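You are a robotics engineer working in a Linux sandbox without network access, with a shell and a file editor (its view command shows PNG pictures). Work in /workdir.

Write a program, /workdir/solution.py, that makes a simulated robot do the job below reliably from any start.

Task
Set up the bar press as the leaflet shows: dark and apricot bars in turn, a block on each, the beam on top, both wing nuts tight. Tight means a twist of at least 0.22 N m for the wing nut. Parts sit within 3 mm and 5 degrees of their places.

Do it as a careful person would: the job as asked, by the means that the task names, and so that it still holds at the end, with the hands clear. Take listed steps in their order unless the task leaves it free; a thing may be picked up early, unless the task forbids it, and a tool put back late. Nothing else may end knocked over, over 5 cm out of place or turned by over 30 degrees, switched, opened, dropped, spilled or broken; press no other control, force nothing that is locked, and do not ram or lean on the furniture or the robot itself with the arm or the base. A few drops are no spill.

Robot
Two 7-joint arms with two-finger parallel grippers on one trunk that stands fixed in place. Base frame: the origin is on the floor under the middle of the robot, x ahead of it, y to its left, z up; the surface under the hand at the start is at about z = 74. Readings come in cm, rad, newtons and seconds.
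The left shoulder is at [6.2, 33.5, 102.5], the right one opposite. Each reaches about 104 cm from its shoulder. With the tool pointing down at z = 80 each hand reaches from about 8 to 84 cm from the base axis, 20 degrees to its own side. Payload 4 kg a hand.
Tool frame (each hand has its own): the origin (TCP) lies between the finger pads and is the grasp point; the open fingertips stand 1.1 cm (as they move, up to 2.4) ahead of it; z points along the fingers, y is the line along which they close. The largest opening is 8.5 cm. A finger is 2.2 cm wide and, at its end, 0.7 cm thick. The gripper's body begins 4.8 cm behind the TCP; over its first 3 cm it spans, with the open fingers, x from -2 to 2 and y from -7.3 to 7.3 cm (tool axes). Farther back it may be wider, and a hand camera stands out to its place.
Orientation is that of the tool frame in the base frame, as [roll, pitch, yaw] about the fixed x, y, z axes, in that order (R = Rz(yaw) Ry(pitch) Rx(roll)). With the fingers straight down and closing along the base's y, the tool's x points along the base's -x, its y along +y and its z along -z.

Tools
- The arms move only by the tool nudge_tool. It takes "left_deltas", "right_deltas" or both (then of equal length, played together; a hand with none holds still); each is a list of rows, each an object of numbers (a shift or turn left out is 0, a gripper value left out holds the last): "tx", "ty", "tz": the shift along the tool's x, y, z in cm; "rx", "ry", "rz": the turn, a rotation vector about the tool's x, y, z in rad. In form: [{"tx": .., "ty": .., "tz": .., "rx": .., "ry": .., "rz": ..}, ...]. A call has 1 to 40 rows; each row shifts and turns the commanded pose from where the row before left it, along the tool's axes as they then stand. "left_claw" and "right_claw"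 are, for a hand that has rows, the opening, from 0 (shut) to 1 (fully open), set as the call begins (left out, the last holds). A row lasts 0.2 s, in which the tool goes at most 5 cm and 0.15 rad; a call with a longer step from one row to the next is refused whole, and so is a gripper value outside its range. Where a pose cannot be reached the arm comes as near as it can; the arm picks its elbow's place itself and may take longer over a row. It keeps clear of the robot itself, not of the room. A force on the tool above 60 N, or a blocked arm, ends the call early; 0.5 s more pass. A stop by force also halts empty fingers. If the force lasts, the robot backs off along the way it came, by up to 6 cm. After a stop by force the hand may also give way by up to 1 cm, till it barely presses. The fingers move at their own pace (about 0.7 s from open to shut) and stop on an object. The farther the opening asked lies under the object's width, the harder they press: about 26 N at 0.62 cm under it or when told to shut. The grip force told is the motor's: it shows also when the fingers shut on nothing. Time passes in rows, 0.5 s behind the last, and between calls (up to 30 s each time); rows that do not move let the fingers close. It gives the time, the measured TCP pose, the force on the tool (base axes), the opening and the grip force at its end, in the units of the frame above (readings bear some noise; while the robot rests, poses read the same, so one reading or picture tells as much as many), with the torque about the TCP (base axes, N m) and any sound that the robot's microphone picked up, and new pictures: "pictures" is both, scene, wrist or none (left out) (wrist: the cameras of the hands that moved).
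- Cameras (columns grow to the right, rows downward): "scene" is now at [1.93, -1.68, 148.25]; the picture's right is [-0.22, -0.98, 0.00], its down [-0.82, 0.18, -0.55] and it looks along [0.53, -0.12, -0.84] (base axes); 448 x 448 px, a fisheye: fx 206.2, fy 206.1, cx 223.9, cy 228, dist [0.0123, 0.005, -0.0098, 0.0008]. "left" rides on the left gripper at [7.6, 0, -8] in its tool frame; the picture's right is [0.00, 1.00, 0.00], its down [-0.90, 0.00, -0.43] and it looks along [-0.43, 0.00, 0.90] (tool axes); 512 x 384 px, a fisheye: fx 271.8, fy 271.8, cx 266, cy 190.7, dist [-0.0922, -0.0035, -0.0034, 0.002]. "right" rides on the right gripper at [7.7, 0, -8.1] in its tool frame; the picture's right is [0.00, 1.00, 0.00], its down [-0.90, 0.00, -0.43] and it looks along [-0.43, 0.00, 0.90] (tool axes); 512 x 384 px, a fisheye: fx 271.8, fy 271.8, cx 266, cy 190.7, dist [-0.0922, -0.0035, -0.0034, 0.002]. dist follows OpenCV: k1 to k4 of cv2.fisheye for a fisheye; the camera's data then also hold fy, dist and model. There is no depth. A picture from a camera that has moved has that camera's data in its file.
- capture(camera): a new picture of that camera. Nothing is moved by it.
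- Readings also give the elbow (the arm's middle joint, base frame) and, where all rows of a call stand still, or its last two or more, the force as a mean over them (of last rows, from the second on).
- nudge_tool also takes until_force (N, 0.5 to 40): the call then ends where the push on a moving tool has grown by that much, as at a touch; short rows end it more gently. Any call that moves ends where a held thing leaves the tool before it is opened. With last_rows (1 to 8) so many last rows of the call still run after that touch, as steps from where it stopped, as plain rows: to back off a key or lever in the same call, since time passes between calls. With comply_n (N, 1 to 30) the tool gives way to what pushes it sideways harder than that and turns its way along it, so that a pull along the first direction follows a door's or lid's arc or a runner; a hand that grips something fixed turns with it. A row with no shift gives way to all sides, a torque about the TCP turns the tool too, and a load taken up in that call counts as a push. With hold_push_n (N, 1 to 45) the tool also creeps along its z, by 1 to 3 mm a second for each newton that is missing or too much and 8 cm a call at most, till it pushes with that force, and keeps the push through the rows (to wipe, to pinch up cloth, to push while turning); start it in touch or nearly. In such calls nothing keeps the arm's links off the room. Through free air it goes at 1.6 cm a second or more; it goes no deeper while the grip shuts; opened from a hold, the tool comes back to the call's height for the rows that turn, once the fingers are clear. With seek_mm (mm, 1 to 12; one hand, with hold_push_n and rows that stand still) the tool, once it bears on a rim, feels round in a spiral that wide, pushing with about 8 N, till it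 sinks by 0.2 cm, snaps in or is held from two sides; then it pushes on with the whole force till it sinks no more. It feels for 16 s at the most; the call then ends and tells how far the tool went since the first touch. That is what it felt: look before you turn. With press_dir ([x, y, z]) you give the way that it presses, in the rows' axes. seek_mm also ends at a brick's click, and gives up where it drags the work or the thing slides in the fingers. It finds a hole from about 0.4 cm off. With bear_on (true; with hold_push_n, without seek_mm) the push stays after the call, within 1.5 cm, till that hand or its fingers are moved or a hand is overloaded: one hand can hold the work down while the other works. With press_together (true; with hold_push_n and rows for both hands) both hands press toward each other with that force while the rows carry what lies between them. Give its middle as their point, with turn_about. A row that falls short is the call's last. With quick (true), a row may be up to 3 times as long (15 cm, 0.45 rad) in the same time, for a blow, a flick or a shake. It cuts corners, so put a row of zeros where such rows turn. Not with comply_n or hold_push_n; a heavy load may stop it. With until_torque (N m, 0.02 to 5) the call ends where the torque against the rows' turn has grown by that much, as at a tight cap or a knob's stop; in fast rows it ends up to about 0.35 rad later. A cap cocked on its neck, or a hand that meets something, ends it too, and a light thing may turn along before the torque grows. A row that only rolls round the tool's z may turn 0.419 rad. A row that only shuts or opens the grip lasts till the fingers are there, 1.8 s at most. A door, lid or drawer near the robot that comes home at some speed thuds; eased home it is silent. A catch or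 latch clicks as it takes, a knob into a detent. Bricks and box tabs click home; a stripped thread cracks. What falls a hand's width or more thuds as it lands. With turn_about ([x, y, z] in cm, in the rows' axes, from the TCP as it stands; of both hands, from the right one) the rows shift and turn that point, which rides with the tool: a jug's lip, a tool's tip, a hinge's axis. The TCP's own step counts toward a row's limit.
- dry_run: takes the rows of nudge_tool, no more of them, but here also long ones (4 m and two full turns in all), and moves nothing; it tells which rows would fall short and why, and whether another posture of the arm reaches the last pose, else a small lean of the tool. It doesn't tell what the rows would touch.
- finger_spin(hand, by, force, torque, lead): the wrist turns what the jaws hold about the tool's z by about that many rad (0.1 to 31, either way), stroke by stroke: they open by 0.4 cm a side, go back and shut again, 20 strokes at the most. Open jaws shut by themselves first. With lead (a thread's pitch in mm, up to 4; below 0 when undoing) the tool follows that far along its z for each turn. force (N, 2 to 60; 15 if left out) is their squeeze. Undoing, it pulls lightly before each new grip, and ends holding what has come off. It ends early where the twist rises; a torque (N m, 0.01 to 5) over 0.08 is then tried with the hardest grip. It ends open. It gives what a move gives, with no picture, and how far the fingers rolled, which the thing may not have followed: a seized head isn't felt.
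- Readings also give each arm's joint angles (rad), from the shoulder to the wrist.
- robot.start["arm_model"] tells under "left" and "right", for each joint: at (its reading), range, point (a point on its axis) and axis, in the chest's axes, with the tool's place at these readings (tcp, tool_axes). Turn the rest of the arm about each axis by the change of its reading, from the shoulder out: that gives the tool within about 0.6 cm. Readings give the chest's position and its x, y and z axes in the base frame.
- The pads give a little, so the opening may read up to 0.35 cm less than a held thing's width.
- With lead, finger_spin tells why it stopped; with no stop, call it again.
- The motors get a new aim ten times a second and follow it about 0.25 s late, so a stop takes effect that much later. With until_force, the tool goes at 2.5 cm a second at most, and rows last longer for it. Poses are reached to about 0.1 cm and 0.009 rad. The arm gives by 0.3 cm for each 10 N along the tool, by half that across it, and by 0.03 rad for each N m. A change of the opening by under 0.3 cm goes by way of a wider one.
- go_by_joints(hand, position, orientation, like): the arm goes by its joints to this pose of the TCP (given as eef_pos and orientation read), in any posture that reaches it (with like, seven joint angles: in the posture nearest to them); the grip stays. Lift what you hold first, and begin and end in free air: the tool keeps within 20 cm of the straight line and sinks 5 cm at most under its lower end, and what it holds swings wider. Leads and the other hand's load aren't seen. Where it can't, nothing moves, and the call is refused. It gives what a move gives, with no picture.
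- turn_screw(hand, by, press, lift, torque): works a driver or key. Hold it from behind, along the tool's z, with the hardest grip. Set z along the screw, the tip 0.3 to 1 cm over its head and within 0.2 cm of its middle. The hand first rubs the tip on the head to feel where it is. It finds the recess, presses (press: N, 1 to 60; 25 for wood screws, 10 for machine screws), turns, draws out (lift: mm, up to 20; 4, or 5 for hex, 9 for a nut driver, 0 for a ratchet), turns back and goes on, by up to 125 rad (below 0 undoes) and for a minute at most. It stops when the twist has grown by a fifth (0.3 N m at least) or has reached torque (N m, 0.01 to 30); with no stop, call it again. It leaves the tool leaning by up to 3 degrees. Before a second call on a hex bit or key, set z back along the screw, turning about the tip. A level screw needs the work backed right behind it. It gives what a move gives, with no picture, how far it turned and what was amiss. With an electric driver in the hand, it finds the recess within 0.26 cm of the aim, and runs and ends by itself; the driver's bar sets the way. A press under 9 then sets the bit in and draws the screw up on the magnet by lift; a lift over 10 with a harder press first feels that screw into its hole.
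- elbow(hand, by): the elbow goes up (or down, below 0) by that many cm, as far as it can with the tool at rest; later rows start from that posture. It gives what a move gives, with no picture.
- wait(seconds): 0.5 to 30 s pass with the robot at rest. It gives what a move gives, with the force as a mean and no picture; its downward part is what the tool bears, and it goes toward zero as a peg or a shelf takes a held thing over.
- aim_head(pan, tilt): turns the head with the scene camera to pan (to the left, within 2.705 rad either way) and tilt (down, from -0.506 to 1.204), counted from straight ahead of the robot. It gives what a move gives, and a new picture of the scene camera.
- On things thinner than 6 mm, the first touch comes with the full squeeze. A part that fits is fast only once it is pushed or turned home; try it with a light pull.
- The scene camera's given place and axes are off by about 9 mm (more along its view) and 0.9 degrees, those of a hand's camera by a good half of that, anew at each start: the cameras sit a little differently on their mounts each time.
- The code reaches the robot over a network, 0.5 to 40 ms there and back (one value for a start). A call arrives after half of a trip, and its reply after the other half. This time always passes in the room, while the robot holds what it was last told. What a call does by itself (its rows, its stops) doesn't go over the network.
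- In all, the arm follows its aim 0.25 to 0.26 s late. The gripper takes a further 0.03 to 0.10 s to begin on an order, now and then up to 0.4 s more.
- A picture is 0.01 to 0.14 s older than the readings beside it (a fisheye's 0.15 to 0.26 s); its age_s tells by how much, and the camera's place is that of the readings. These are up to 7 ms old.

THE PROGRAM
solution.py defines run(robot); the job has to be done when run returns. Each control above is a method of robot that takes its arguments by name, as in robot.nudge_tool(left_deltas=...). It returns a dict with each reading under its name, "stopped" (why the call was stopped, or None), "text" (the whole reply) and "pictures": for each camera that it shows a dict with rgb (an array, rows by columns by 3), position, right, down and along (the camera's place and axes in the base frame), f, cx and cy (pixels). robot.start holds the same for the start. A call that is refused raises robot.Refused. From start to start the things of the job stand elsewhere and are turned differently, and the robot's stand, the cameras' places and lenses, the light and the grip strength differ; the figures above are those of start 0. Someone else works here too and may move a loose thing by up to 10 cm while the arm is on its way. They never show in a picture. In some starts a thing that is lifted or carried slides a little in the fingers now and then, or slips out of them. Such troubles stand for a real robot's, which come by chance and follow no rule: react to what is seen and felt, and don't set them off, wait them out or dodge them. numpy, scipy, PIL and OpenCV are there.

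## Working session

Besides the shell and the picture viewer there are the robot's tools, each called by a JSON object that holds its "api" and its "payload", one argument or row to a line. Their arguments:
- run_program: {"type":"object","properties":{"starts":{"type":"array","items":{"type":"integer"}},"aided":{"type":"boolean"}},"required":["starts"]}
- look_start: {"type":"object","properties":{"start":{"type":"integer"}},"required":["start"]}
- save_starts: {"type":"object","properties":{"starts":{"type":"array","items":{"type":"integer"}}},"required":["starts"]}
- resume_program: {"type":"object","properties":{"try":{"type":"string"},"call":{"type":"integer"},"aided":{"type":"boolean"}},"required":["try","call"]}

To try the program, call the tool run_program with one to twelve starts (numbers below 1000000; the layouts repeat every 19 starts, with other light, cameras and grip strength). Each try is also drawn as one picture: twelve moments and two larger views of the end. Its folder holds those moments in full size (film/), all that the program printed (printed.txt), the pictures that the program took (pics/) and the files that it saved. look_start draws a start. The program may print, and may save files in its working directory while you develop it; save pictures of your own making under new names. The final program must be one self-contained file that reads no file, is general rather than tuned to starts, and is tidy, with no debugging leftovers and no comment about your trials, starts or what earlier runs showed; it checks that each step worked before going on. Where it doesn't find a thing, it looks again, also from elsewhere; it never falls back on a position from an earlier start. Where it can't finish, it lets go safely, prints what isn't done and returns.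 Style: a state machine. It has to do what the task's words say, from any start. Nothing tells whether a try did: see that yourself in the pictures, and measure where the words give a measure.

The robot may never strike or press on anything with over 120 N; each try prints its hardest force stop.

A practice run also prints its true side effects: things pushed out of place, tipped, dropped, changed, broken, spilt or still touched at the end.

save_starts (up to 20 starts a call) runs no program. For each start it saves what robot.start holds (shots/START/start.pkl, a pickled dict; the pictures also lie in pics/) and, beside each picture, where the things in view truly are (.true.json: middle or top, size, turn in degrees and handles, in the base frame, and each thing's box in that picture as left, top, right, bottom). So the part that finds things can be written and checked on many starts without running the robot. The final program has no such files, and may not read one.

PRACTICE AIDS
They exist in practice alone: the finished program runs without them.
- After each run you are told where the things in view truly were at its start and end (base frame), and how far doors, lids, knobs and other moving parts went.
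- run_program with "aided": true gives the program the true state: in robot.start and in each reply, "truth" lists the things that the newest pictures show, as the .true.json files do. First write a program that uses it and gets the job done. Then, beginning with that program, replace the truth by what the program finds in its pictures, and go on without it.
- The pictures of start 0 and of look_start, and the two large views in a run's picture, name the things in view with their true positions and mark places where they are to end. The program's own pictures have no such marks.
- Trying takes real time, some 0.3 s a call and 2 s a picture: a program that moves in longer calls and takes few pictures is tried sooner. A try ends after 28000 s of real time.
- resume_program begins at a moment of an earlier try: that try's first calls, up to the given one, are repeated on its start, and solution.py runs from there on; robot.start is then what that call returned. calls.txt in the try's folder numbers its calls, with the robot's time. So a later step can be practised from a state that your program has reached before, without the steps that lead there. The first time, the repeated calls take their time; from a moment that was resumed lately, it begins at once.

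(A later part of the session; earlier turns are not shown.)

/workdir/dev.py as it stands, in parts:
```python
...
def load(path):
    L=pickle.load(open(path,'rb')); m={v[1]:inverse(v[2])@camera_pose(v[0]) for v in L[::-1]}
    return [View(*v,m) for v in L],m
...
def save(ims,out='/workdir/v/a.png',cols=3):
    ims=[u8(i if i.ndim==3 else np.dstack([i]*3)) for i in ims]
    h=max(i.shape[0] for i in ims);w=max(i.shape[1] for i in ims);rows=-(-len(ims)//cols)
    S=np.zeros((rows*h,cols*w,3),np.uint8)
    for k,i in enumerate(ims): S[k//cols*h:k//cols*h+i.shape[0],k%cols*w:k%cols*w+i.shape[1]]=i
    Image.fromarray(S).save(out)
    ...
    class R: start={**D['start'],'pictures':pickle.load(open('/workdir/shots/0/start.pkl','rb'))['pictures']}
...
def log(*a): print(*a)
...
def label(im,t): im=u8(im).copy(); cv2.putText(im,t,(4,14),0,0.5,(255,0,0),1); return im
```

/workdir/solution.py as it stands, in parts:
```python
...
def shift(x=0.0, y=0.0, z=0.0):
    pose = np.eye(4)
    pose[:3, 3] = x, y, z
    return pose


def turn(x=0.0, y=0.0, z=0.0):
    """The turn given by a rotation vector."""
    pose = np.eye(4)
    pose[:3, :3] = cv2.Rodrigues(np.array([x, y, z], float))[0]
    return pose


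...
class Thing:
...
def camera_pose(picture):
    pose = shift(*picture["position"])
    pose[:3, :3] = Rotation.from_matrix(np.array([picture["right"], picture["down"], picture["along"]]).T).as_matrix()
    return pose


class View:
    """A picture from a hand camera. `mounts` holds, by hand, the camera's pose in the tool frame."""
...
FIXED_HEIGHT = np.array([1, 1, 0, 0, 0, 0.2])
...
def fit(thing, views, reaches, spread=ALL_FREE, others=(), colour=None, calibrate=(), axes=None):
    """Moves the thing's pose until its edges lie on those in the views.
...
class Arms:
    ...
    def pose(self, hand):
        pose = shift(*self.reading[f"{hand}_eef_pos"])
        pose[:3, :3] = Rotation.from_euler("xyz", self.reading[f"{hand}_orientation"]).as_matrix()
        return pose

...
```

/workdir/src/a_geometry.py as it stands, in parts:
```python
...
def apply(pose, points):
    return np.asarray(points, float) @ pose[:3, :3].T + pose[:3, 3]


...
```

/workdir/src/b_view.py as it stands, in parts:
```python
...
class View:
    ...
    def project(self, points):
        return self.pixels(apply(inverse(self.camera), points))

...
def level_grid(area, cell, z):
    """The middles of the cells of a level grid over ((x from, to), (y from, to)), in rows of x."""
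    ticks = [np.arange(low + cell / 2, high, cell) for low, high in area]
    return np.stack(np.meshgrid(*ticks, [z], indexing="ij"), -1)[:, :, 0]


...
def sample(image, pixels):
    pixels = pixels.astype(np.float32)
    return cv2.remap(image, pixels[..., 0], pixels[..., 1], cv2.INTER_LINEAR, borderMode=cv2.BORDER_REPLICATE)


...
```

```bash
cd /workdir && cmp solution.py v/final_044.py && sed -n 1900,2276p solution.py
```

```text
        self.arms.set_opening(hand, self.transfer.grip.opening(gap_each_side))
        self.part = replace(self.loads.pop(hand), pose=pose)
        self.things.append(self.part)
        self.go(hand, [self.arms.pose(hand) @ shift(z=-3)], speed=1.5)

    def set_down(self):
        hand, goal = self.transfer.hand, self.transfer.goal
        self.carry(shift(z=-0.3) @ goal @ inverse(self.loads[hand].pose))
        self.let_go(goal, 0.7)
        self.failures["hand over"] = 0
        return self.choose if self.patience > 0 else self.finish

    def examine(self):
        """The free hand sees how the part sits in the fingers, and the way on is planned for that."""
        hand, other = self.transfer.hand, other_hand(self.transfer.hand)
        load = self.loads[hand]
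        offers = [self.offering(hand, roll, lean) for lean in (0.8, 0.4) for roll in (0, np.pi, np.pi / 2, -np.pi / 2)]
        self.travel(hand, max(offers, key=lambda tool: self.can_offer(hand, tool, replace(load, pose=tool @ load.pose))))
        views, held, fingers = self.arms.look(hand), self.held(hand), self.arms.body(hand)
        for yaws in ((1.5, 1.2, 0.9), (2.4, 2.1, 1.8)):
            pose = self.vantage(other, held.middle, 22, SIDES[other] * np.array(yaws), (0.8, 0.6), also=[held, fingers])
            if pose is not None:
                views.append(self.look_from(other, pose, alone=False))
        self.park(other)
        self.check_load()
        guesses = [replace(load, pose=fingers.pose @ shift(x, 0, z) @ turn(y=pitch) @ load.pose)
                   for x, z, pitch in itertools.product((0, -0.6, 0.6), (0, 0.6), (0, -0.15, 0.15))]
        matches = [fit(guess, views, (9, 6, 4, 2, 2), IN_FINGERS, [fingers], axes=fingers.pose) for guess in guesses]
        if max(matches) > 0.4:
            held = guesses[np.argmax(matches)]
        if held.shape is WALL:
            turn_slots_right(held, views, [fingers])
        load.pose = min(same_poses(load.shape, inverse(fingers.pose) @ held.pose), key=lambda pose: round(pose[2, 2], 3))
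        self.part = self.held(hand)
        self.make_plan()
        return self.onward()

    def hand_over(self):
        giver, taker = self.transfer.hand, other_hand(self.transfer.hand)
        self.travel(giver, self.transfer.goal @ self.transfer.grip.pose)
        self.check_load()
        onward, fingers = self.transfer.onward, self.arms.body(giver)
        part = replace(onward.thing, pose=self.held(giver).pose @ inverse(self.transfer.goal) @ onward.thing.pose)
        self.travel(taker, onward.grip.on(part) @ shift(z=-STAND_OFF), onward.grip.opening(0.55), alone=False)
        self.go(taker, [onward.grip.on(part) @ shift(z=-HOVER)], speed=2, until_force=6)
        fit(part, self.arms.look(taker), (6, 3, 2), ALL_FREE * 0.03, [fingers])
        self.check_load()
        load = self.grasp(taker, onward.grip, part)
        self.arms.set_opening(giver, self.transfer.grip.opening(0.5))
        self.loads, self.transfer = {taker: load}, onward
        self.go(giver, [self.arms.pose(giver) @ shift(z=-STAND_OFF)], speed=1.5)
        self.check_load()
        return self.examine

    # ------------------------------------------------------------ fitting a part

    def seat(self):
        """The place in the base's frame. Plates, bars and blocks go by the walls, which have some play."""
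        if self.place.name in ("wall", "beam", "nut"):
            return self.place.seat
        walls = [(inverse(self.base.pose) @ place.part.pose - place.seat)[:3, 3] for place in self.places[:2]]
        x, y, _ = np.mean(walls, axis=0)
        return shift(x, y) @ self.place.seat @ turn(z=(walls[1][0] - walls[0][0]) / (2 * GROOVE_Y))

    def tool_at(self, height, offset=np.eye(4)):
        """The tool's pose with its load that far above the seat, and offset in the base's axes."""
        load, seat = self.loads[self.transfer.hand], self.seat()
        middle = shift(*seat[:3, 3])
        seats = same_poses(load.shape, self.base.pose @ shift(z=height) @ middle @ offset @ inverse(middle) @ seat)
        if load.shape is NUT:
            seats = [shift(*(seats[0] - self.transfer.goal)[:3, 3]) @ self.transfer.goal]
        return min(seats, key=lambda seat: gap(seat, self.transfer.goal)[1]) @ inverse(load.pose)

    def height(self):
        """How far the load is above its seat."""
        return self.held(self.transfer.hand).pose[2, 3] - (self.base.pose @ self.place.seat)[2, 3]

    def move_base(self, pose):
        for part in self.fitted():
            part.pose = pose @ inverse(self.base.pose) @ part.pose
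        self.base.pose = pose

    def measure(self):
        """Fits the load, the base and its walls to a picture taken just above the place."""
        hand = self.transfer.hand
        view, = self.arms.look(hand)
        self.check_load()
        held, base = self.held(hand), replace(self.base)
        match = fit(held, [view], (6, 3, 2), np.array([0.01, 0.03, 0.01, 0, 0.001, 0.004]), axes=view.tool)
        if match < 0.33 and not self.setbacks and held.shape is not NUT:
            raise Setback(f"the {held.name} seems to have shifted in the fingers")
        self.loads[hand].pose = inverse(view.tool) @ held.pose
        match = fit(base, [view], (6, 3, 2), FIXED_HEIGHT * 0.03, self.fitted() + [held])
        if match < 0.45:
            self.base_in_doubt = True
            raise Setback("the base is not where it was")
        self.move_base(base.pose)
        for place in self.places[:2]:
            if place.part:
                place.part.pose = self.base.pose @ place.seat
                others = [part for part in self.fitted() if part is not place.part] + [held, self.base]
                fit(place.part, [view], (4, 2, 2), FIXED_HEIGHT * 0.05, others)

    def align(self):
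        if not self.carry(self.tool_at(self.place.entry + self.place.dip + 0.7, self.place.slant)):
            raise Setback(f"the {self.part.name} met the press too early")
        return self.start_nut if self.place.name == "nut" else self.insert

    def enter(self):
        """Tries the spots round the place one by one, till the load sinks in."""
        hand, place = self.transfer.hand, self.place
        rim = place.entry + place.dip
        for count, (x, y) in enumerate(place.probes):
            if count % 3 == 0:
                self.measure()
            leading = self.seat()[:3, 3] + (WALL.high[0] * (place.name == "wall"), 0, 0)
            tip = apply(inverse(self.tool_at(0)) @ self.base.pose, leading)
            if self.arms.settle(hand, self.tool_at(rim + 0.3, shift(x, y) @ place.slant), tip):
                self.feel(hand, (0, 0, -0.8), 2.5, 0.15)
            self.check_load()
            if self.height() < rim - 0.3:
                return
            if self.height() > rim + 0.2:
                raise Setback(f"the {place.name} met the press too early")
            self.arms.nudge({hand: self.arms.steps(hand, (0, 0, 0.5), 0.5)})
        raise Setback(f"the {place.name} does not go in")

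    def insert(self):
        place = self.place
        self.enter()
        if place.name == "wall":
            self.lower_wall()
        else:
            self.lower(self.transfer.goal[2, 3] - (self.base.pose @ place.seat)[2, 3] if place.drop else -0.3)
        self.let_go(self.base.pose @ self.seat(), 0.3)
        return self.press_home

    def lower(self, height):
        self.feel(self.transfer.hand, (0, 0, height - self.height()), 5, 0.2)

    def lower_wall(self):
        """With one end in the groove, the wall slides to the groove's end, and is then set level, down and outward."""
        hand = self.transfer.hand
        for lift in (0, 0.25, 0.25):
            if lift:
                self.arms.nudge({hand: self.arms.steps(hand, (0, 0, lift), lift)})
            self.feel(hand, 0.7 * self.base.pose[:3, 0], 2.5, 0.1)
            ahead = (self.held(hand).pose - self.tool_at(0) @ self.loads[hand].pose)[:3, 3]
            self.arms.move({hand: [shift(*ahead - (0, 0, 0.35)) @ self.tool_at(0)]}, speed=0.3, until_force=4)
            self.lower(-0.3)
            if self.height() < 0.25:
                break
        if self.height() > self.place.entry - 0.3:
            raise Setback("the wall does not go down into its groove")
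        self.feel(hand, 0.25 * (self.base.pose @ self.place.seat)[:3, 1], 2.0, 0.1)

    def press_home(self):
        """Presses on the part with shut fingers, and so feels whether it is at the right height."""
        hand, part = self.transfer.hand, self.part
        self.arms.set_opening(hand, 0)
        tips = np.array([(x, 0, fingertip_reach(0)) for x in (-1.1, 1.1)])
        top = apply(part.pose, (0, 0, part.shape.high[2]))[2]

        def standing():
            return apply(self.arms.pose(hand), tips)[:, 2].min() - top

        self.feel(hand, (0, 0, -standing() - 0.5), 5, 0.3)
        height = standing()
        if abs(height) > 0.25:
            raise Setback(f"the {part.name} is not seated")
        self.place.part = part
        self.go(hand, [shift(z=3) @ self.arms.pose(hand)], speed=1.5)
        return self.choose

    # ------------------------------------------------------------ the nuts

    def start_nut(self):
        hand, arms = self.transfer.hand, self.arms
        arms.roll(hand, -2.5 - arms.rolled(hand))
        self.transfer.goal = self.held(hand).pose
        self.measure()
        arms.settle(hand, self.tool_at(self.place.entry + 0.4), self.loads[hand].pose[:3, 3])
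        touched = self.feel(hand, (0, 0, -0.9), 2.5, 0.15)
        self.check_load()
        if not touched or self.height() > self.place.entry + 0.25:
            raise Setback("the nut does not sit on the stud")
        arms.roll(hand, 4.1, 0.25, hold_push_n=3)
        if not self.is_threaded():
            raise Setback("the nut's thread has not caught")
        return self.tighten

    def is_threaded(self):
        """Tries the nut with a light pull."""
        holds = self.feel(self.transfer.hand, (0, 0, 0.4), 3, 0.1)
        self.check_load()
        return holds

    def twist(self):
        """The torque with which the nut resists."""
        hand = self.transfer.hand
        return -self.arms.torque(hand) @ self.arms.pose(hand)[:3, 2]

    def tighten(self):
        """Half a turn a stroke, following the thread, until the twist is high, or stays firm as the base turns along."""
        hand, arms = self.transfer.hand, self.arms
        height, turned, firm = self.height(), np.pi, 0
        self.part = self.held(hand)
        del self.loads[hand]
        for _ in range(30):
            sink = np.clip(height, 0, THREAD_PITCH * turned / (2 * np.pi))
            height -= sink
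            arms.set_opening(hand, 5.4)
            back = np.pi if arms.rolled(hand) > 0 else 0
            arms.nudge({hand: [{"tz": sink}] + [{"rz": -back / 8}] * 8})
            arms.set_opening(hand, 0)
            self.check_load()
            before = arms.pose(hand)
            stopped = arms.roll(hand, np.pi, 0.4 if height > 0.25 else 0.12, until_torque=0.25)
            turned = abs(rotation_vector(inverse(before) @ arms.pose(hand))[2])
            for _ in range(10 if stopped or self.twist() > 0.12 else 0):
                arms.nudge({hand: [{"rz": 0.05}] + [{}] * 3})
                firm += self.twist() > FIRM_TWIST
                if self.twist() > TIGHT_TWIST or firm > 5:
                    return self.leave_nut(height)
        raise Setback("the nut does not get tight")

    def leave_nut(self, height):
        hand = self.transfer.hand
        if height > 0.45:
            raise Setback("the nut is stuck above the beam")
        print(f"A wing nut is tight at {self.twist():.2f} N m.")
        self.arms.set_opening(hand, 5.4)
        self.place.part = replace(self.part, pose=self.base.pose @ self.place.seat)
        self.things.append(self.place.part)
        self.go(hand, [self.arms.pose(hand) @ shift(z=-4)], speed=1.5)
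        return self.choose

    # ------------------------------------------------------------ setbacks and the end

    def back_away(self, hand):
        if hand in self.loads:
            goal = shift(z=3) @ self.arms.pose(hand)
        else:
            goal = self.arms.pose(hand) @ shift(z=-3)
            if self.arms.opening(hand) > 0.1:
                self.arms.set_opening(hand, self.arms.opening(hand) + 0.6)
        if self.arms.move({hand: [goal]}, speed=1.5):  # the first move after a slip ends at once
            self.go(hand, [goal], speed=1.5)

    def recover(self):
        """Backs away, and goes on from what the hands still hold."""
        self.arms.wait()
        if self.transfer:
            self.failures[self.transfer.hand, self.transfer.grip] += 0.5
            self.failures[self.transfer.purpose] += 1
            if not self.loads and self.part in self.things:
                self.phantoms.append(replace(self.part))
        lost = self.loads and not self.has_grip()
        if lost:
            self.part, self.loads, self.misses = self.held(self.transfer.hand), {}, 0
            self.losses.append(self.part)
            self.area[0, 0] = np.clip(round(self.part.middle[0]) - 20, 2, self.area[0, 0])
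        for hand in sorted(self.busy, key=lambda hand: (hand in self.loads, hand)):
            self.back_away(hand)
        if self.patience <= 0:
            return self.give_up
        if self.place is None:
            return self.survey
        if self.place.part:
            return self.choose
        if self.loads:
            return self.resight if self.base_in_doubt or self.setbacks % 3 == 2 else self.examine
        return self.restock if not lost and (self.setbacks % 4 == 3 or self.misses == 1) else self.search

    def sight_base(self, views):
        """Moves the base, with all that is fitted, to where the views show it."""
        guesses = [replace(self.base)] + find("base", views, around(self.base.middle, 26), self.named("mat"), 1)
        matches = [refine(guess, views, self.fitted(), FIXED_HEIGHT) for guess in guesses]
        if max(matches) > 0.5:
            poses = same_poses(BASE, guesses[np.argmax(matches)].pose)
            self.move_base(min(poses, key=lambda pose: gap(pose, self.base.pose)[1]))
        self.base_in_doubt = False

    def resight(self):
        """The free hand sees anew where the base stands."""
        self.sight_base(self.look_round(self.base.pose[:3, 3], 27, [other_hand(self.transfer.hand)]))
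        return self.examine

    def restock(self):
        for hand in HANDS:
            self.park(hand)
        self.views = self.sweep()
        self.sight_base(self.views)
        return self.take_stock

    def search_centre(self):
        """Where the part was last; after misses, where others of its kind were lost, and then round about those spots."""
        name = self.place.name
        leads = [self.part] * bool(self.part) + [part for part in self.losses[::-1] if part.name == name and part is not self.part]
        spots = [lead.middle for lead in leads] or [self.origins.get(name, self.base.middle)]
        ring, index = divmod(self.misses, len(spots))
        centre = spots[index] + apply(turn(z=2.4 * ring), (13 * min(ring, 1), 0, 0))
        return np.r_[centre[:2].clip(*self.area.T), MAT_Z + 2.6]

    def bar_in_mould(self, name):
        """A bar of that name that has fallen flat into a free cell, or None."""
        cells = [place for place in self.open_places() if KINDS[place.name].shape is KINDS[name].shape is BAR]
        bars = (bar_at(self.base.pose @ cell.seat, self.views, self.things) for cell in cells)
        return next((bar for bar in bars if bar and bar.name == name), None)

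    def search(self):
        """Looks for a part that may lie anyhow."""
        name, centre = self.place.name, self.search_centre()
        self.things, self.transfer = self.apart_from(self.part), None
        self.misses += 1
        if self.misses == 5:
            self.phantoms = []
        self.views = self.look_round(centre, 24, sides=SIX_SIDES)
        seats = {place: self.base.pose @ place.seat for place in self.open_places() if place.name == name}
        hints = [seat for seat in seats.values() if np.linalg.norm((seat[:3, 3] - centre)[:2]) < 10]
        if name == "nut":
            hints = [seat @ shift(z=z) @ turn(z=yaw) for seat in hints for z in (0.3, 0.9) for yaw in np.arange(0, np.pi, np.pi / 8)]
        hints += [thing.pose for thing in find(name, self.views, around(centre, 18), self.things, 1)]
        part = self.bar_in_mould(name) or locate(name, self.views, centre, self.things, hints, self.phantoms)
        if not part:
            raise Setback(f"no {name} is to be seen")
        self.misses = 0
        for place, seat in seats.items():
            seated = any(np.all(np.array(gap(pose, seat)) < (0.5, 0.15)) for pose in same_poses(part.shape, part.pose))
            if seated and name not in ("wall", "nut") and self.failures[place] < 2:
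                self.place, self.part = place, part
                return self.reach_seat
        return self.go_for(right_way_up(levelled(part)))

    def reach_seat(self):
        """Brings a hand over a part that has fallen into its place."""
        self.failures[self.place] += 1
        self.part.pose = self.base.pose @ self.seat()
        self.things.append(self.part)
        self.transfer = self.plan_fitting(replace(self.part, pose=shift(z=6) @ self.part.pose))
        if not self.transfer:
            raise Setback(f"no hand reaches the {self.part.name} in its place")
        self.travel(self.transfer.hand, self.transfer.goal @ self.transfer.grip.pose @ shift(z=-3), 0)
        return self.press_home

    def give_up(self):
        """Puts what the hand holds down on a clear spot of the mat, or else right where it is."""
        if not self.loads:
            return self.finish
        hand = self.transfer.hand
        self.part = self.held(hand)
        transfer = self.plan_setting_down(self.part, self.free_poses(self.part), attitude_of(self.part))
        if transfer and self.patience > -12:
            self.transfer = transfer
            return self.set_down
        self.feel(hand, (0, 0, TABLE_Z - lowest(self.part.shape, self.part.pose)), 4)
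        self.let_go(self.held(hand).pose, 0.5)
        return self.finish

    def finish(self):
        for hand in HANDS:
            self.park(hand)

    def report(self):
        missing = Counter(place.name for place in self.open_places())
        if missing:
            print("Not done: " + ", ".join(f"{count} x {name}" for name, count in missing.items()) + " not fitted.")
        else:
            print("The press is set up and both wing nuts are tight.")


def run(robot):
    job = Job(robot)
    state = job.survey
    while state:
        state = job.step(state)
    job.report()
```

```bash
cd /workdir && cat t33.py; ls runs/044_start126/pics | grep png | tail -60 | tr '\n' ' '; ls runs/044_start126/film
```

```text
import glob,json,sys,numpy as np,cv2
d=sys.argv[1]; P=np.array(list(map(float,sys.argv[2].split(',')))); lo,hi=int(sys.argv[3]),int(sys.argv[4]); R=float(sys.argv[5]) if len(sys.argv)>5 else 16
out=[]
for f in glob.glob(f'runs/{d}/pics/*.json'):
    n=int(f.split('/')[-1].split('_')[0])
    if not lo<=n<=hi or 'true' in f or 'scene' in f: continue
    c=json.load(open(f)); v=P-np.array(c['position']); l=np.array([v@c['right'],v@c['down'],v@c['along']]); r=np.hypot(*l[:2]); a=np.arctan2(r,l[2]); k=c['dist']
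    b=a*(1+k[0]*a*a+k[1]*a**4+k[2]*a**6+k[3]*a**8); px=np.array([c['cx'],c['cy']])+c['f']*l[:2]/r*b
    if a<0.95 and 10<px[0]<500 and 10<px[1]<374: out.append((n,np.linalg.norm(v),px,f,c['position']))
out.sort(key=lambda o:o[0]); print([(o[0],round(o[1])) for o in out])
pick=[out[int(i)] for i in np.linspace(0,len(out)-1,min(12,len(out)))]
T=[]
for n,dist,px,f,pos in pick:
    im=cv2.imread(f[:-5]+'.png'); s=int(2*R*272/dist); t=cv2.resize(cv2.getRectSubPix(im,(s,s),tuple(map(float,px))),(320,320),interpolation=cv2.INTER_CUBIC)
    cv2.putText(t,f"{n} {np.round(pos).astype(int)}",(3,14),0,0.5,(0,0,255)); T.append(t)
T+=[T[0]*0]*(12-len(T)); cv2.imwrite('v/a.png',np.vstack([np.hstack(T[i:i+4]) for i in (0,4,8)]))
378_right.png 383_right.png 393_right.png 409_right.png 412_right.png 416_right.png 427_right.png 441_right.png 445_right.png 450_right.png 459_right.png 476_left.png 479_left.png 483_left.png 492_left.png 509_right.png 513_right.png 517_right.png 527_right.png 543_left.png 546_left.png 550_left.png 561_left.png 581_right.png 585_right.png 589_right.png 597_right.png 612_left.png 616_left.png 620_left.png 634_left.png 708_right.png 712_right.png 716_right.png 735_right.png 739_right.png 748_right.png 752_right.png 755_right.png 758_right.png 761_right.png 765_right.png 771_left.png 781_left.png 789_right.png 792_right.png 795_right.png 799_left.png 802_right.png 805_right.png 812_right.png 816_right.png 819_right.png 823_left.png 826_right.png 829_right.png 835_left.png 838_right.png 841_right.png 847_left.png 00_0s.png
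01_48s.png
02_126s.png
03_177s.png
04_246s.png
05_346s.png
06_531s.png
07_728s.png
08_896s.png
09_1050s.png
10_1293s.png
11_1492s.png
```

```bash
cd /workdir && cat dev.py | head -60; cat > t36.py <<'EOF'
# usage: t36.py RUN_start x0,y0,t0 x1,y1,t1 : which of the two base poses each hand picture shows
exec(open('/workdir/dev.py').read())
import sys
d=sys.argv[1]
poses=[]
for a in sys.argv[2:4]:
    x,y,t=map(float,a.split(',')); poses.append((x,y,t))
fs=sorted(glob.glob(f'runs/{d}/pics/*.json'),key=lambda f:int(f.split('/')[-1].split('_')[0]))
for f in fs:
    if 'scene' in f or 'true' in f: continue
    p=json.load(open(f))
    if np.hypot(p['position'][0]-x,p['position'][1]-y)>26 or p['position'][2]>108: continue
    p['rgb']=np.array(Image.open(f[:-4]+'png').convert('RGB')); v=View(p,'h',camera_pose(p),8,{'h':np.eye(4)})
    out=[]
    for (x,y,t) in poses:
        th=Thing('base',shift(x,y,BZ)@turn(z=np.radians(t)))
        m=fit(th,[v],(9,6,3,2),FIXED_HEIGHT*0.3)
        out.append(f"{m:.2f} {th.pose[0,3]:.1f},{th.pose[1,3]:.1f},{np.degrees(np.arctan2(th.pose[1,0],th.pose[0,0])):.0f}")
    print(f.split('/')[-1],*out,sep=' | ')
EOF
grep -n "class Thing" -A22 solution.py; grep -n "^BASE = " -B1 -A8 solution.py; grep -n "^MAT_Z\|^TABLE_Z\|TWIST" solution.py
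```

```text
import pickle,glob,json,time,traceback
for f in sorted(glob.glob('/workdir/src/*.py')): exec(compile(open(f).read(),f,'exec'))
from PIL import Image
RACK=Shape([box(4.9, 2.2, (-4.4, -3.4))], spacing=20)
np.set_printoptions(precision=2,suppress=True,linewidth=160)
def load(path):
    L=pickle.load(open(path,'rb')); m={v[1]:inverse(v[2])@camera_pose(v[0]) for v in L[::-1]}
    return [View(*v,m) for v in L],m
def truth(s):
    seen={}
    for c in ('scene','left','right'):
        for t in json.load(open(f'/workdir/shots/{s%19}/pics/000_{c}.true.json'))['things']: seen[(t['name'],tuple(t['centre']))]=t
    return list(seen.values())
def u8(a): return np.clip(a,0,255).astype(np.uint8)
def save(ims,out='/workdir/v/a.png',cols=3):
    ims=[u8(i if i.ndim==3 else np.dstack([i]*3)) for i in ims]
    h=max(i.shape[0] for i in ims);w=max(i.shape[1] for i in ims);rows=-(-len(ims)//cols)
    S=np.zeros((rows*h,cols*w,3),np.uint8)
    for k,i in enumerate(ims): S[k//cols*h:k//cols*h+i.shape[0],k%cols*w:k%cols*w+i.shape[1]]=i
    Image.fromarray(S).save(out)
def overlay(v,things,s=2,at=None,half=(60,80)):
    im=u8(cv2.resize(v.rgb,None,fx=s,fy=s,interpolation=cv2.INTER_CUBIC)).copy()
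    for t in things:
        P=apply(t.pose,t.shape.points); P=P[v.sees(P,things)]
        for u in v.project(P): cv2.circle(im,tuple(int(a) for a in np.round((u*s+(s-1)/2)*4)),3,(0,255,0),-1,cv2.LINE_AA,2)
    if at is not None:
        u=np.clip(v.project(np.array(at,float)),0,511);u=(u*s).astype(int);b=200*s;im=cv2.copyMakeBorder(im,b,b,b,b,0)
        im=im[u[1]+b-half[0]*s:u[1]+b+half[0]*s,u[0]+b-half[1]*s:u[0]+b+half[1]*s]
    return im
def data(s):
    V,m=load(sorted(glob.glob(f'/workdir/runs/00[89]_start{s}/views.pkl'))[-1])
    import os
    if os.path.exists(f'/workdir/v/mounts{s}.pkl'): m.update(pickle.load(open(f'/workdir/v/mounts{s}.pkl','rb'))[0])
    return V
LAY=[s for s in range(19) if s!=1]
def things_of(s):
    sh={k:v.shape for k,v in KINDS.items()}; sh['rack']=RACK; sh['rack wall']=RACKS[WALL]; sh['rack plate']=RACKS[PLATE]; sh['table']=TABLE.shape; sh['shoulder bar']=TRUNK.shape
    return [Thing('rack' if n[:4]=='rack' else n,sh[n],p) for n,p in pickle.load(open(f'/workdir/v/things{s}.pkl','rb'))]
def run_views(d):
    m=pickle.load(open(f'{d}/mounts.pkl','rb')) if glob.glob(f'{d}/mounts.pkl') else {h:np.eye(4) for h in HANDS}
    return {int(f[-8:-4]):View(*pickle.load(open(f,'rb'))[:4],m) for f in sorted(glob.glob(f'{d}/view*.pkl'))}
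def facing(v,c,half=3.2,res=55,normal=None,up=(0,0,1)):
    """picture rectified on a plane through c; red ticks every cm"""
    n=unit(v.camera[:3,3]-c) if normal is None else unit(np.array(normal,float)); r=unit(np.cross(up,n)); u=np.cross(n,r)
    t=np.arange(-half,half,1/res); G=c+t[None,:,None]*r-t[:,None,None]*u
    px=v.project(G).astype(np.float32); im=u8(cv2.remap(v.rgb,px[...,0],px[...,1],cv2.INTER_CUBIC)).copy()
    for k in np.arange(-int(half),int(half)+.1,.5):
        i=int(round((k+half)*res)); L=4+6*(k%1==0)+8*(k==0)
        if 0<=i<len(t): im[:L,i]=im[i,:L]=im[-L:,i]=im[i,-L:]=(255,0,0)
    return im
SHAPES = dict(BASE=BASE, WALL=WALL, PLATE=PLATE, BAR=BAR, BLOCK=BLOCK, BEAM=BEAM, NUT=NUT, MAT=MAT, TRAY=TRAY, LEAFLET=LEAFLET, RACK=RACK, WRACK=RACKS[WALL], PRACK=RACKS[PLATE], TABLE=TABLE.shape, SB=TRUNK.shape)
def state_things(d,n=None):
    f=sorted(glob.glob(f'{d}/state*.pkl')); f=f[-1] if n is None else f'{d}/state{n:04d}.pkl'
    return [Thing(a,SHAPES[s],p) for a,s,p in pickle.load(open(f,'rb'))['things']]
def job_of(d,n=None):
    f=sorted(glob.glob(f'{d}/state*.pkl')); f=f[-1] if n is None else f'{d}/state{n:04d}.pkl'
    D=pickle.load(open(f,'rb'))
    class R: start={**D['start'],'pictures':pickle.load(open('/workdir/shots/0/start.pkl','rb'))['pictures']}
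    job=Job(R); job.arms.mounts.update(D['mounts']); job.things=[Thing(a,SHAPES[s],p) for a,s,p in D['things']]; job.base,=job.named('base'); job.area=D['area']; job.arms.kinematics['left'].leftmost=job.named('mat')[0].middle[1]+ROOM_LEFT_OF_MAT
    for p,i in zip(job.places,D['parts']): p.part=None if i is None else job.things[i]
239:class Thing:
240-    name: str
241-    shape: Shape
242-    pose: np.ndarray
243-
244-    @property
245-    def middle(self):
246-        return apply(self.pose, self.shape.middle)
247-
248-    def distance(self, points, plumb=False):
249-        """How far each point is from the thing; with `plumb`, as seen from above."""
250-        if plumb:
251-            heights = np.linspace(lowest(self.shape, self.pose) + 0.2, highest(self.shape, self.pose) - 0.2, 3)
252-            return np.min([self.distance(points * (1, 1, 0) + (0, 0, z)) for z in heights], axis=0)
253-        return box_distance(self.shape.boxes, apply(inverse(self.pose), points))
254-
255-
256-# The robot's deck, on which the arms and the head's mast stand, is level with the table and counts as part of it.
257-TABLE = Thing("table", Shape([], bulk=[box((17, 120), 90, (70, TABLE_Z)), box((-10, 17), 46, (70, TABLE_Z))], spacing=50), np.eye(4))
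258-TRUNK = Thing("trunk", Shape([], bulk=[box((1, 11), (s * 28, s * 38), (TABLE_Z, 108)) for s in (-1, 1)]
259-                             + [box((-11, -2), 4.5, (TABLE_Z, 150))], spacing=2), np.eye(4))
260-MAST = np.linspace((-6.5, 0, TABLE_Z), (-3, 0, 150), 12)
261-
202-
203:BASE = base_shape()
204-NUT = nut_shape()
205-WALL = wall_shape()
206-PLATE = Shape([box(4.35, 0.15, (0, 3.6))], spacing=0.25)
207-RACKS = {WALL: Rack((-2.4, 2.4), 0.55, 5.0, 4.1, 0.5, 1.6), PLATE: Rack(3.4 * np.arange(-2, 3), 0.22, 2.8, 7.8, 0.4, 1.4)}
208-BAR = Shape([box(3.8, 1.5, (0, 2.0))], rounding=0.45, spacing=0.25)
209-BLOCK = Shape([box(3.9, 1.55, (0, 1.6)), box(2.55, 0.8, (1.6, 3.6))], spacing=0.25)
210-BEAM = Shape([box(12.6, 1.4, (0, 1.6))], [circle(s * STUD_X, 1.6, 0.46) for s in (-1, 1)])
211-LEAFLET = Shape([box(21, (0, 0.1), (0, 29.7))], bulk=[box(20.9, (0.1, 8), (0, 29.6))], spacing=1.5)
20:TABLE_Z = 74.0
21:MAT_Z = 75.4
1671:TIGHT_TWIST = 0.34
1672:FIRM_TWIST = 0.27
2121:                firm += self.twist() > FIRM_TWIST
2122:                if self.twist() > TIGHT_TWIST or firm > 5:
```

```bash
cd /workdir && sed -i "s/Thing('base',shift(x,y,BZ)/Thing('base',BASE,shift(x,y,MAT_Z)/" t36.py && python t36.py 044_start126 51.3,6.4,6 51.4,4.4,-5 | tail -50
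```

```text
153_left.json | 0.35 51.6,6.9,6 | 0.04 51.7,4.8,-5
170_left.json | 0.28 51.6,6.5,5 | 0.34 51.1,4.3,-4
173_left.json | 0.36 51.5,6.3,4 | 0.21 51.3,4.3,-4
178_left.json | 0.39 51.9,6.1,6 | 0.18 51.5,4.5,-3
188_left.json | 0.42 51.4,6.8,6 | 0.07 51.2,4.7,-5
203_left.json | 0.36 51.1,6.4,5 | 0.34 51.2,4.2,-4
206_left.json | 0.41 51.3,6.2,4 | 0.22 51.8,3.9,-6
211_left.json | 0.40 51.3,5.9,6 | 0.24 51.5,4.5,-2
220_left.json | 0.44 50.8,6.8,6 | 0.05 50.9,4.8,-5
251_right.json | 0.37 51.7,6.6,6 | 0.16 51.3,4.4,-6
287_right.json | 0.54 50.7,6.6,6 | 0.17 50.8,4.3,-4
303_left.json | 0.33 51.5,6.4,6 | 0.09 51.2,4.9,-4
307_left.json | 0.33 51.6,6.5,6 | 0.23 51.8,5.4,-2
311_left.json | 0.22 51.1,6.6,5 | 0.08 51.3,4.3,-6
321_left.json | 0.29 51.0,6.9,6 | 0.07 51.8,4.4,-5
339_left.json | 0.17 51.3,6.6,6 | 0.16 52.0,4.9,-6
342_left.json | 0.25 50.8,6.5,7 | 0.12 51.4,4.7,-6
346_left.json | 0.10 51.4,6.4,9 | 0.09 51.4,4.4,-8
356_left.json | 0.34 51.9,6.9,6 | 0.11 51.4,4.5,-4
393_right.json | 0.26 50.3,6.4,6 | 0.10 51.5,4.5,-5
409_right.json | 0.88 50.6,7.3,5 | 0.38 51.8,4.8,-6
416_right.json | 0.00 51.3,6.4,6 | 0.00 51.4,4.4,-5
427_right.json | 0.34 50.5,6.3,7 | 0.18 50.8,4.4,-2
459_right.json | 0.33 52.1,6.5,6 | 0.11 51.4,4.5,-6
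476_left.json | 0.24 51.4,6.3,7 | 0.16 51.3,4.6,-6
483_left.json | 0.09 51.6,6.3,0 | 0.09 51.8,4.0,-13
492_left.json | 0.27 50.9,6.6,6 | 0.07 51.5,4.5,-7
527_right.json | 0.29 51.0,6.0,7 | 0.16 51.9,4.3,-5
561_left.json | 0.35 51.2,6.8,6 | 0.10 51.6,4.4,-5
589_right.json | 0.27 51.4,6.3,7 | 0.12 51.7,4.6,-2
597_right.json | 0.36 52.0,6.4,6 | 0.18 51.0,4.7,-5
612_left.json | 0.11 51.2,6.6,3 | 0.14 51.4,4.6,-5
634_left.json | 0.22 51.0,6.2,7 | 0.16 51.4,4.2,-3
735_right.json | 0.31 51.6,6.4,9 | 0.60 51.2,4.1,-4
739_right.json | 0.22 51.1,6.3,5 | 0.86 51.3,4.9,-5
755_right.json | 0.24 51.6,6.4,6 | 0.61 52.0,4.7,-4
758_right.json | 0.29 51.8,6.6,5 | 0.68 52.2,5.2,-4
761_right.json | 0.34 50.9,5.6,0 | 0.61 51.0,4.6,-5
765_right.json | 0.17 51.1,6.4,4 | 0.47 51.5,4.8,-4
781_left.json | 0.14 51.7,6.4,6 | 0.18 51.0,4.2,-7
789_right.json | 0.14 51.2,6.1,6 | 0.51 51.3,4.2,-4
792_right.json | 0.12 51.5,6.2,6 | 0.38 51.3,4.7,-4
795_right.json | 0.22 51.6,6.5,5 | 0.48 51.9,4.6,-4
799_left.json | 0.39 51.3,6.2,2 | 0.66 51.8,5.1,-4
812_right.json | 0.13 51.3,6.4,8 | 0.42 51.2,4.3,-4
816_right.json | 0.16 51.6,6.3,6 | 0.24 52.0,4.7,-4
819_right.json | 0.16 51.7,6.6,5 | 0.23 51.9,4.7,-4
823_left.json | 0.33 51.6,6.4,3 | 0.66 51.3,5.1,-4
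835_left.json | 0.35 51.3,6.3,3 | 0.52 51.6,5.1,-4
847_left.json | 0.12 50.8,6.3,7 | 0.39 51.7,4.5,-4
```

```bash
cd /workdir && cat > bars.py <<'EOF'
# usage: bars.py RUN start:x,y,turn ...  -> for each start the hand pictures that best show cells 1-2 and cells 3-4
exec(open('/workdir/dev.py').read())
import sys
ims=[]
for a in sys.argv[2:]:
    s,b=a.split(':'); x,y,t=map(float,b.split(',')); B=shift(x,y,79.75)@turn(z=np.radians(t)%np.pi); R=[]
    fs=sorted(glob.glob(f'runs/{sys.argv[1]}_start{s}/pics/*.json')); last=max(int(f.split('/')[-1].split('_')[0]) for f in fs)
    for f in fs:
        p=json.load(open(f)); n=int(f.split('/')[-1].split('_')[0])
        if 'scene' in f or n<0.3*last or np.hypot(p['position'][0]-x,p['position'][1]-y)>16 or p['position'][2]>100: continue
        p['rgb']=np.array(Image.open(f[:-4]+'png').convert('RGB')); v=View(p,'h',camera_pose(p),8,{'h':np.eye(4)})
        P=apply(B,np.array([[(cx,cy,0) for cy in np.linspace(-2.8,2.8,7)] for cx in 3.55*np.array([1.5,.5,-.5,-1.5])]))
        C=np.median(sample(v.rgb,v.project(P)),1); R.append((v,n,np.log(C[:,0]+5),np.log((C[:,0]+3)/(C[:,1]+3)),p['position']))
    # the pictures taken just over the mould with a load, in order
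    over=[r for r in R if r[4][2]<96]
    print(s,[r[1] for r in over])
    G=apply(B,level_grid(((-10,10),(-6,6)),0.065,0))
    for r in [over[i] for i in np.unique(np.linspace(0,len(over)-1,min(len(over),12)).astype(int))][:0]: pass
    def score(r,i,j): return abs(r[2][i]-r[2][j])+2*max(r[3][i],r[3][j])-3*(min(r[2][i],r[2][j])<np.log(40))
    for i,j in ((0,1),(1,2),(2,3)):
        r=max(over,key=lambda r:score(r,i,j)); im=sample(r[0].rgb,r[0].project(G))[::-1].transpose(1,0,2)[::-1]
        ims.append(label(np.ascontiguousarray(im),f'{s} #{r[1]}'))
save(ims,cols=6 if len(ims)>9 else 3)
EOF
python bars.py 044 124:46.9,5.5,-89 125:63.1,0.3,89 126:51.3,6.4,6 127:56.8,1.0,-90 128:51.8,-9,-90 129:46.8,-4,-90 130:46.8,6,-90 131:46.8,2.1,-89 132:56.8,-4,-90 133:61.8,-4.7,180 134:68.2,-7.4,114 135:56.8,11,-90
```

```text
124 [263, 302, 328, 337, 371, 427, 462, 498, 533, 594, 627, 793]
125 [278, 312, 346, 382, 409, 418, 450, 528, 562, 595, 659, 686, 711, 719]
126 [287, 321, 356, 393, 427, 459, 492, 527, 561, 739]
127 [293, 339, 372, 456, 486, 518, 552, 586, 619, 653, 681, 712, 746, 770, 801]
128 [265, 310, 333, 343, 377, 413, 473, 509, 542, 572, 631]
129 [217, 252, 283, 318, 351, 378, 387, 421, 452, 488, 522, 551, 575, 599]
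130 [220, 255, 285, 308, 318, 341, 350, 386, 421, 454, 486, 519, 548, 568]
131 [253, 294, 319, 371, 408, 439, 478, 510, 538, 571, 603, 633]
132 [245, 255, 292, 325, 359, 389, 419, 450, 483, 518, 555, 579, 756]
133 [257, 280, 289, 323, 354, 389, 420, 454, 487, 549, 637, 686, 694, 773]
134 [237, 248, 269, 314, 346, 378, 411, 448, 481, 509, 539, 567]
135 [264, 297, 342, 378, 410, 435, 445, 481, 515, 549, 579, 612, 634, 778]
```

View /workdir/v/a.png

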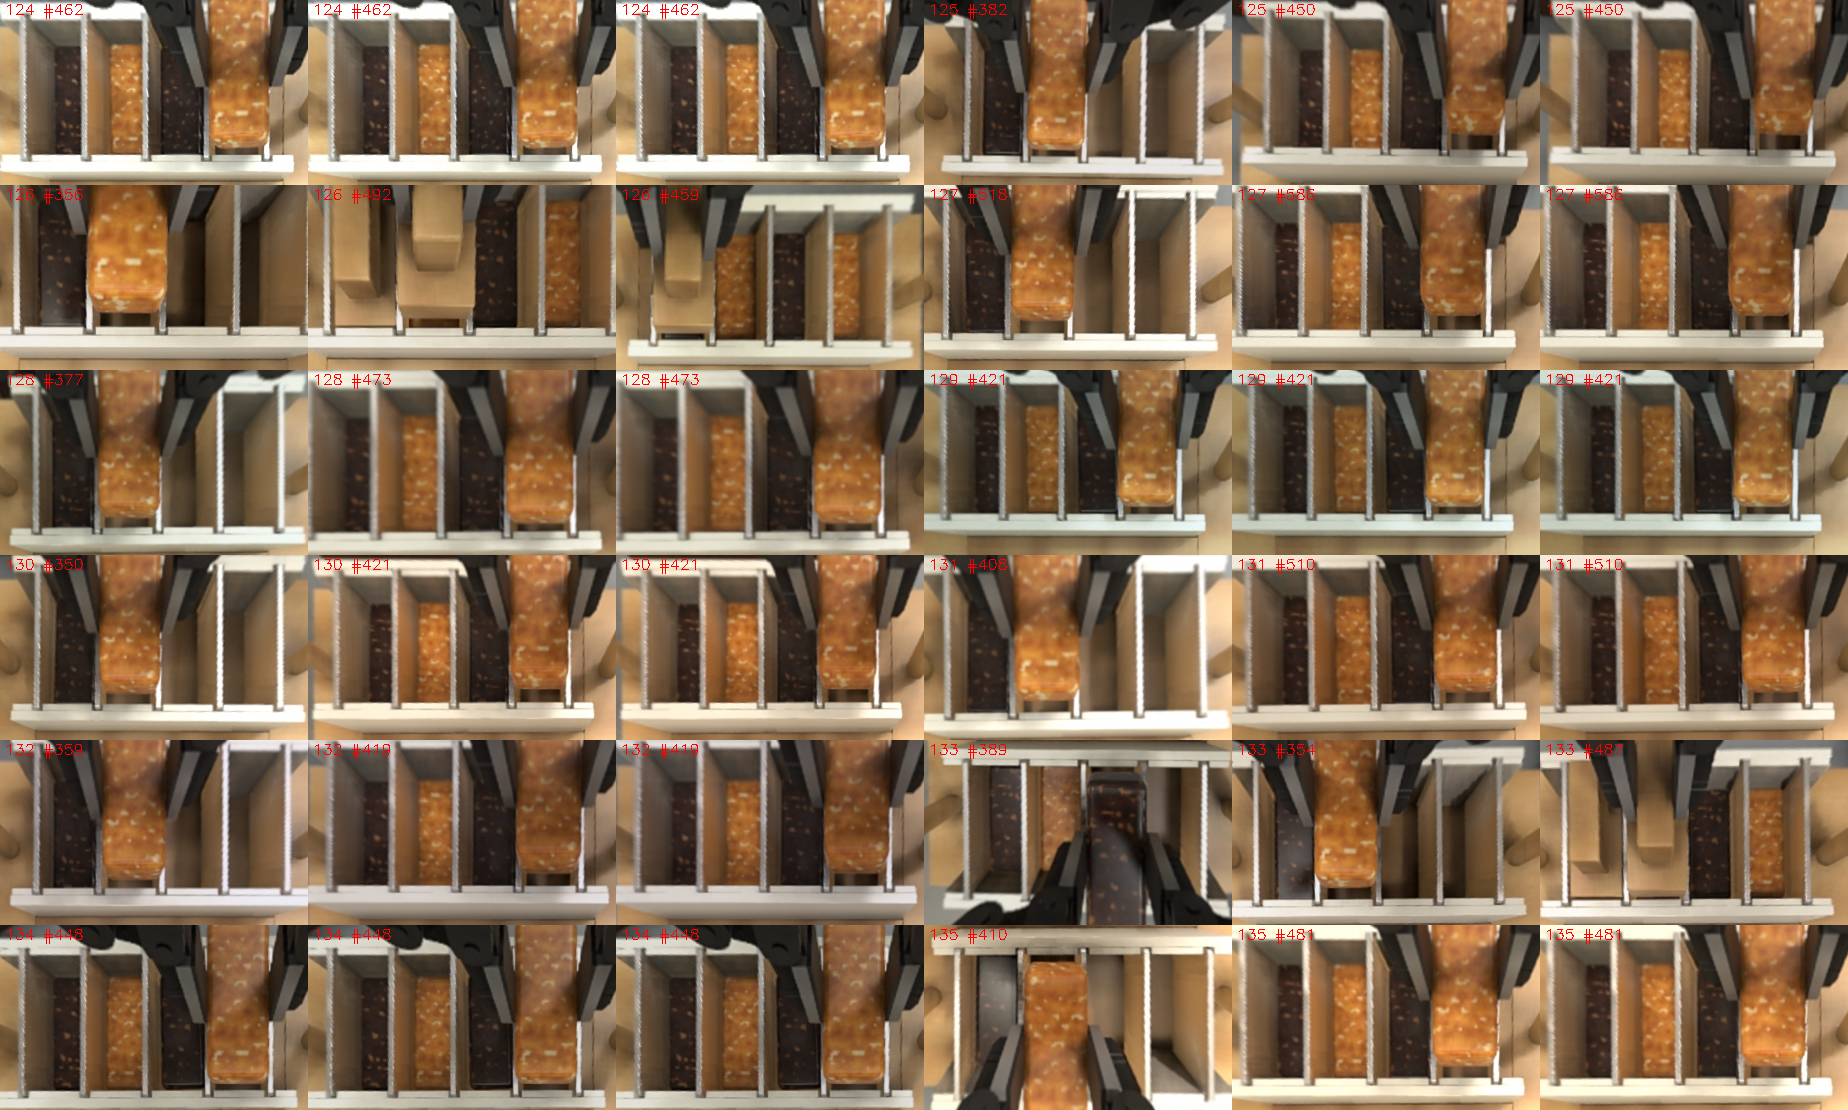

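```bash
cd /workdir && python - <<'EOF'
from PIL import Image
import glob,json,numpy as np,cv2
T=[]
for s,P in ((128,(51.7,-8.9,83)),(130,(46.8,6.1,83)),(134,(68.1,-7.4,83)),(135,(56.6,11.1,83))):
    f=sorted(glob.glob(f'runs/044_start{s}/film/*.png'))[-1]; im=cv2.imread(f); print(f,im.shape)
    js=sorted(glob.glob(f'runs/044_start{s}/pics/*scene.json'))
    c=json.load(open(js[-1])); v=np.array(P)-np.array(c['position']); l=np.array([v@c['right'],v@c['down'],v@c['along']]); r=np.hypot(*l[:2]); a=np.arctan2(r,l[2])
    px=(np.array([c['cx'],c['cy']])+c['f']*l[:2]/r*a)*im.shape[0]/448
    w=int(110*im.shape[0]/448)
    t=cv2.resize(cv2.getRectSubPix(im,(w,w),tuple(map(float,px))),(480,480),interpolation=cv2.INTER_CUBIC); cv2.putText(t,str(s),(4,18),0,.6,(0,0,255)); T.append(t)
cv2.imwrite('v/a.png',np.hstack(T))
EOF
```

```text
runs/044_start128/film/11_1381s.png (400, 640, 3)
runs/044_start130/film/11_1244s.png (400, 640, 3)
runs/044_start134/film/11_1263s.png (400, 640, 3)
runs/044_start135/film/11_1377s.png (400, 640, 3)
```

View /workdir/v/a.png

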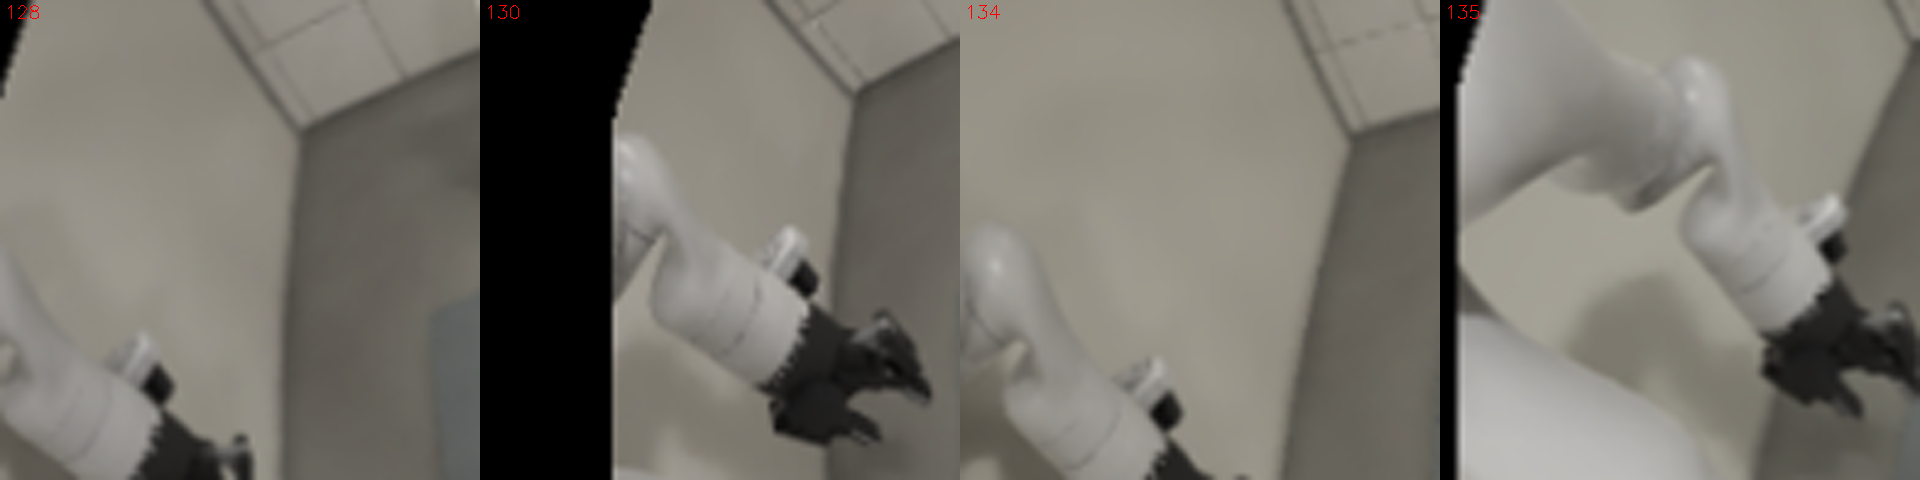

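```bash
cd /workdir && python - <<'EOF'
import glob,json,numpy as np,cv2
T=[];U=[]
for s,P in ((128,(51.7,-8.9,83)),(130,(46.8,6.1,83)),(134,(68.1,-7.4,83)),(135,(56.6,11.1,83))):
    f=sorted(glob.glob(f'runs/044_start{s}/film/*.png'))[-1]; im=cv2.imread(f)
    js=sorted(glob.glob(f'runs/044_start{s}/pics/*scene.json'))
    c=json.load(open(js[-1])); v=np.array(P)-np.array(c['position']); l=np.array([v@c['right'],v@c['down'],v@c['along']]); r=np.hypot(*l[:2]); a=np.arctan2(r,l[2])
    px=(np.array([c['cx'],c['cy']])+c['f']*l[:2]/r*a)*400/448+(120,0)
    t=cv2.resize(cv2.getRectSubPix(im,(90,60),tuple(map(float,px))),(480,320),interpolation=cv2.INTER_CUBIC); cv2.putText(t,str(s),(4,18),0,.6,(0,0,255)); T.append(t)
    g=max(glob.glob(f'runs/044_start{s}/pics/*t.png'),key=lambda f:int(f.split('/')[-1].split('_')[0])); U.append(cv2.resize(cv2.imread(g),(480,360)))
cv2.imwrite('v/a.png',np.vstack([np.hstack(T),np.hstack(U)]))
EOF
```

```text
(no output)
```

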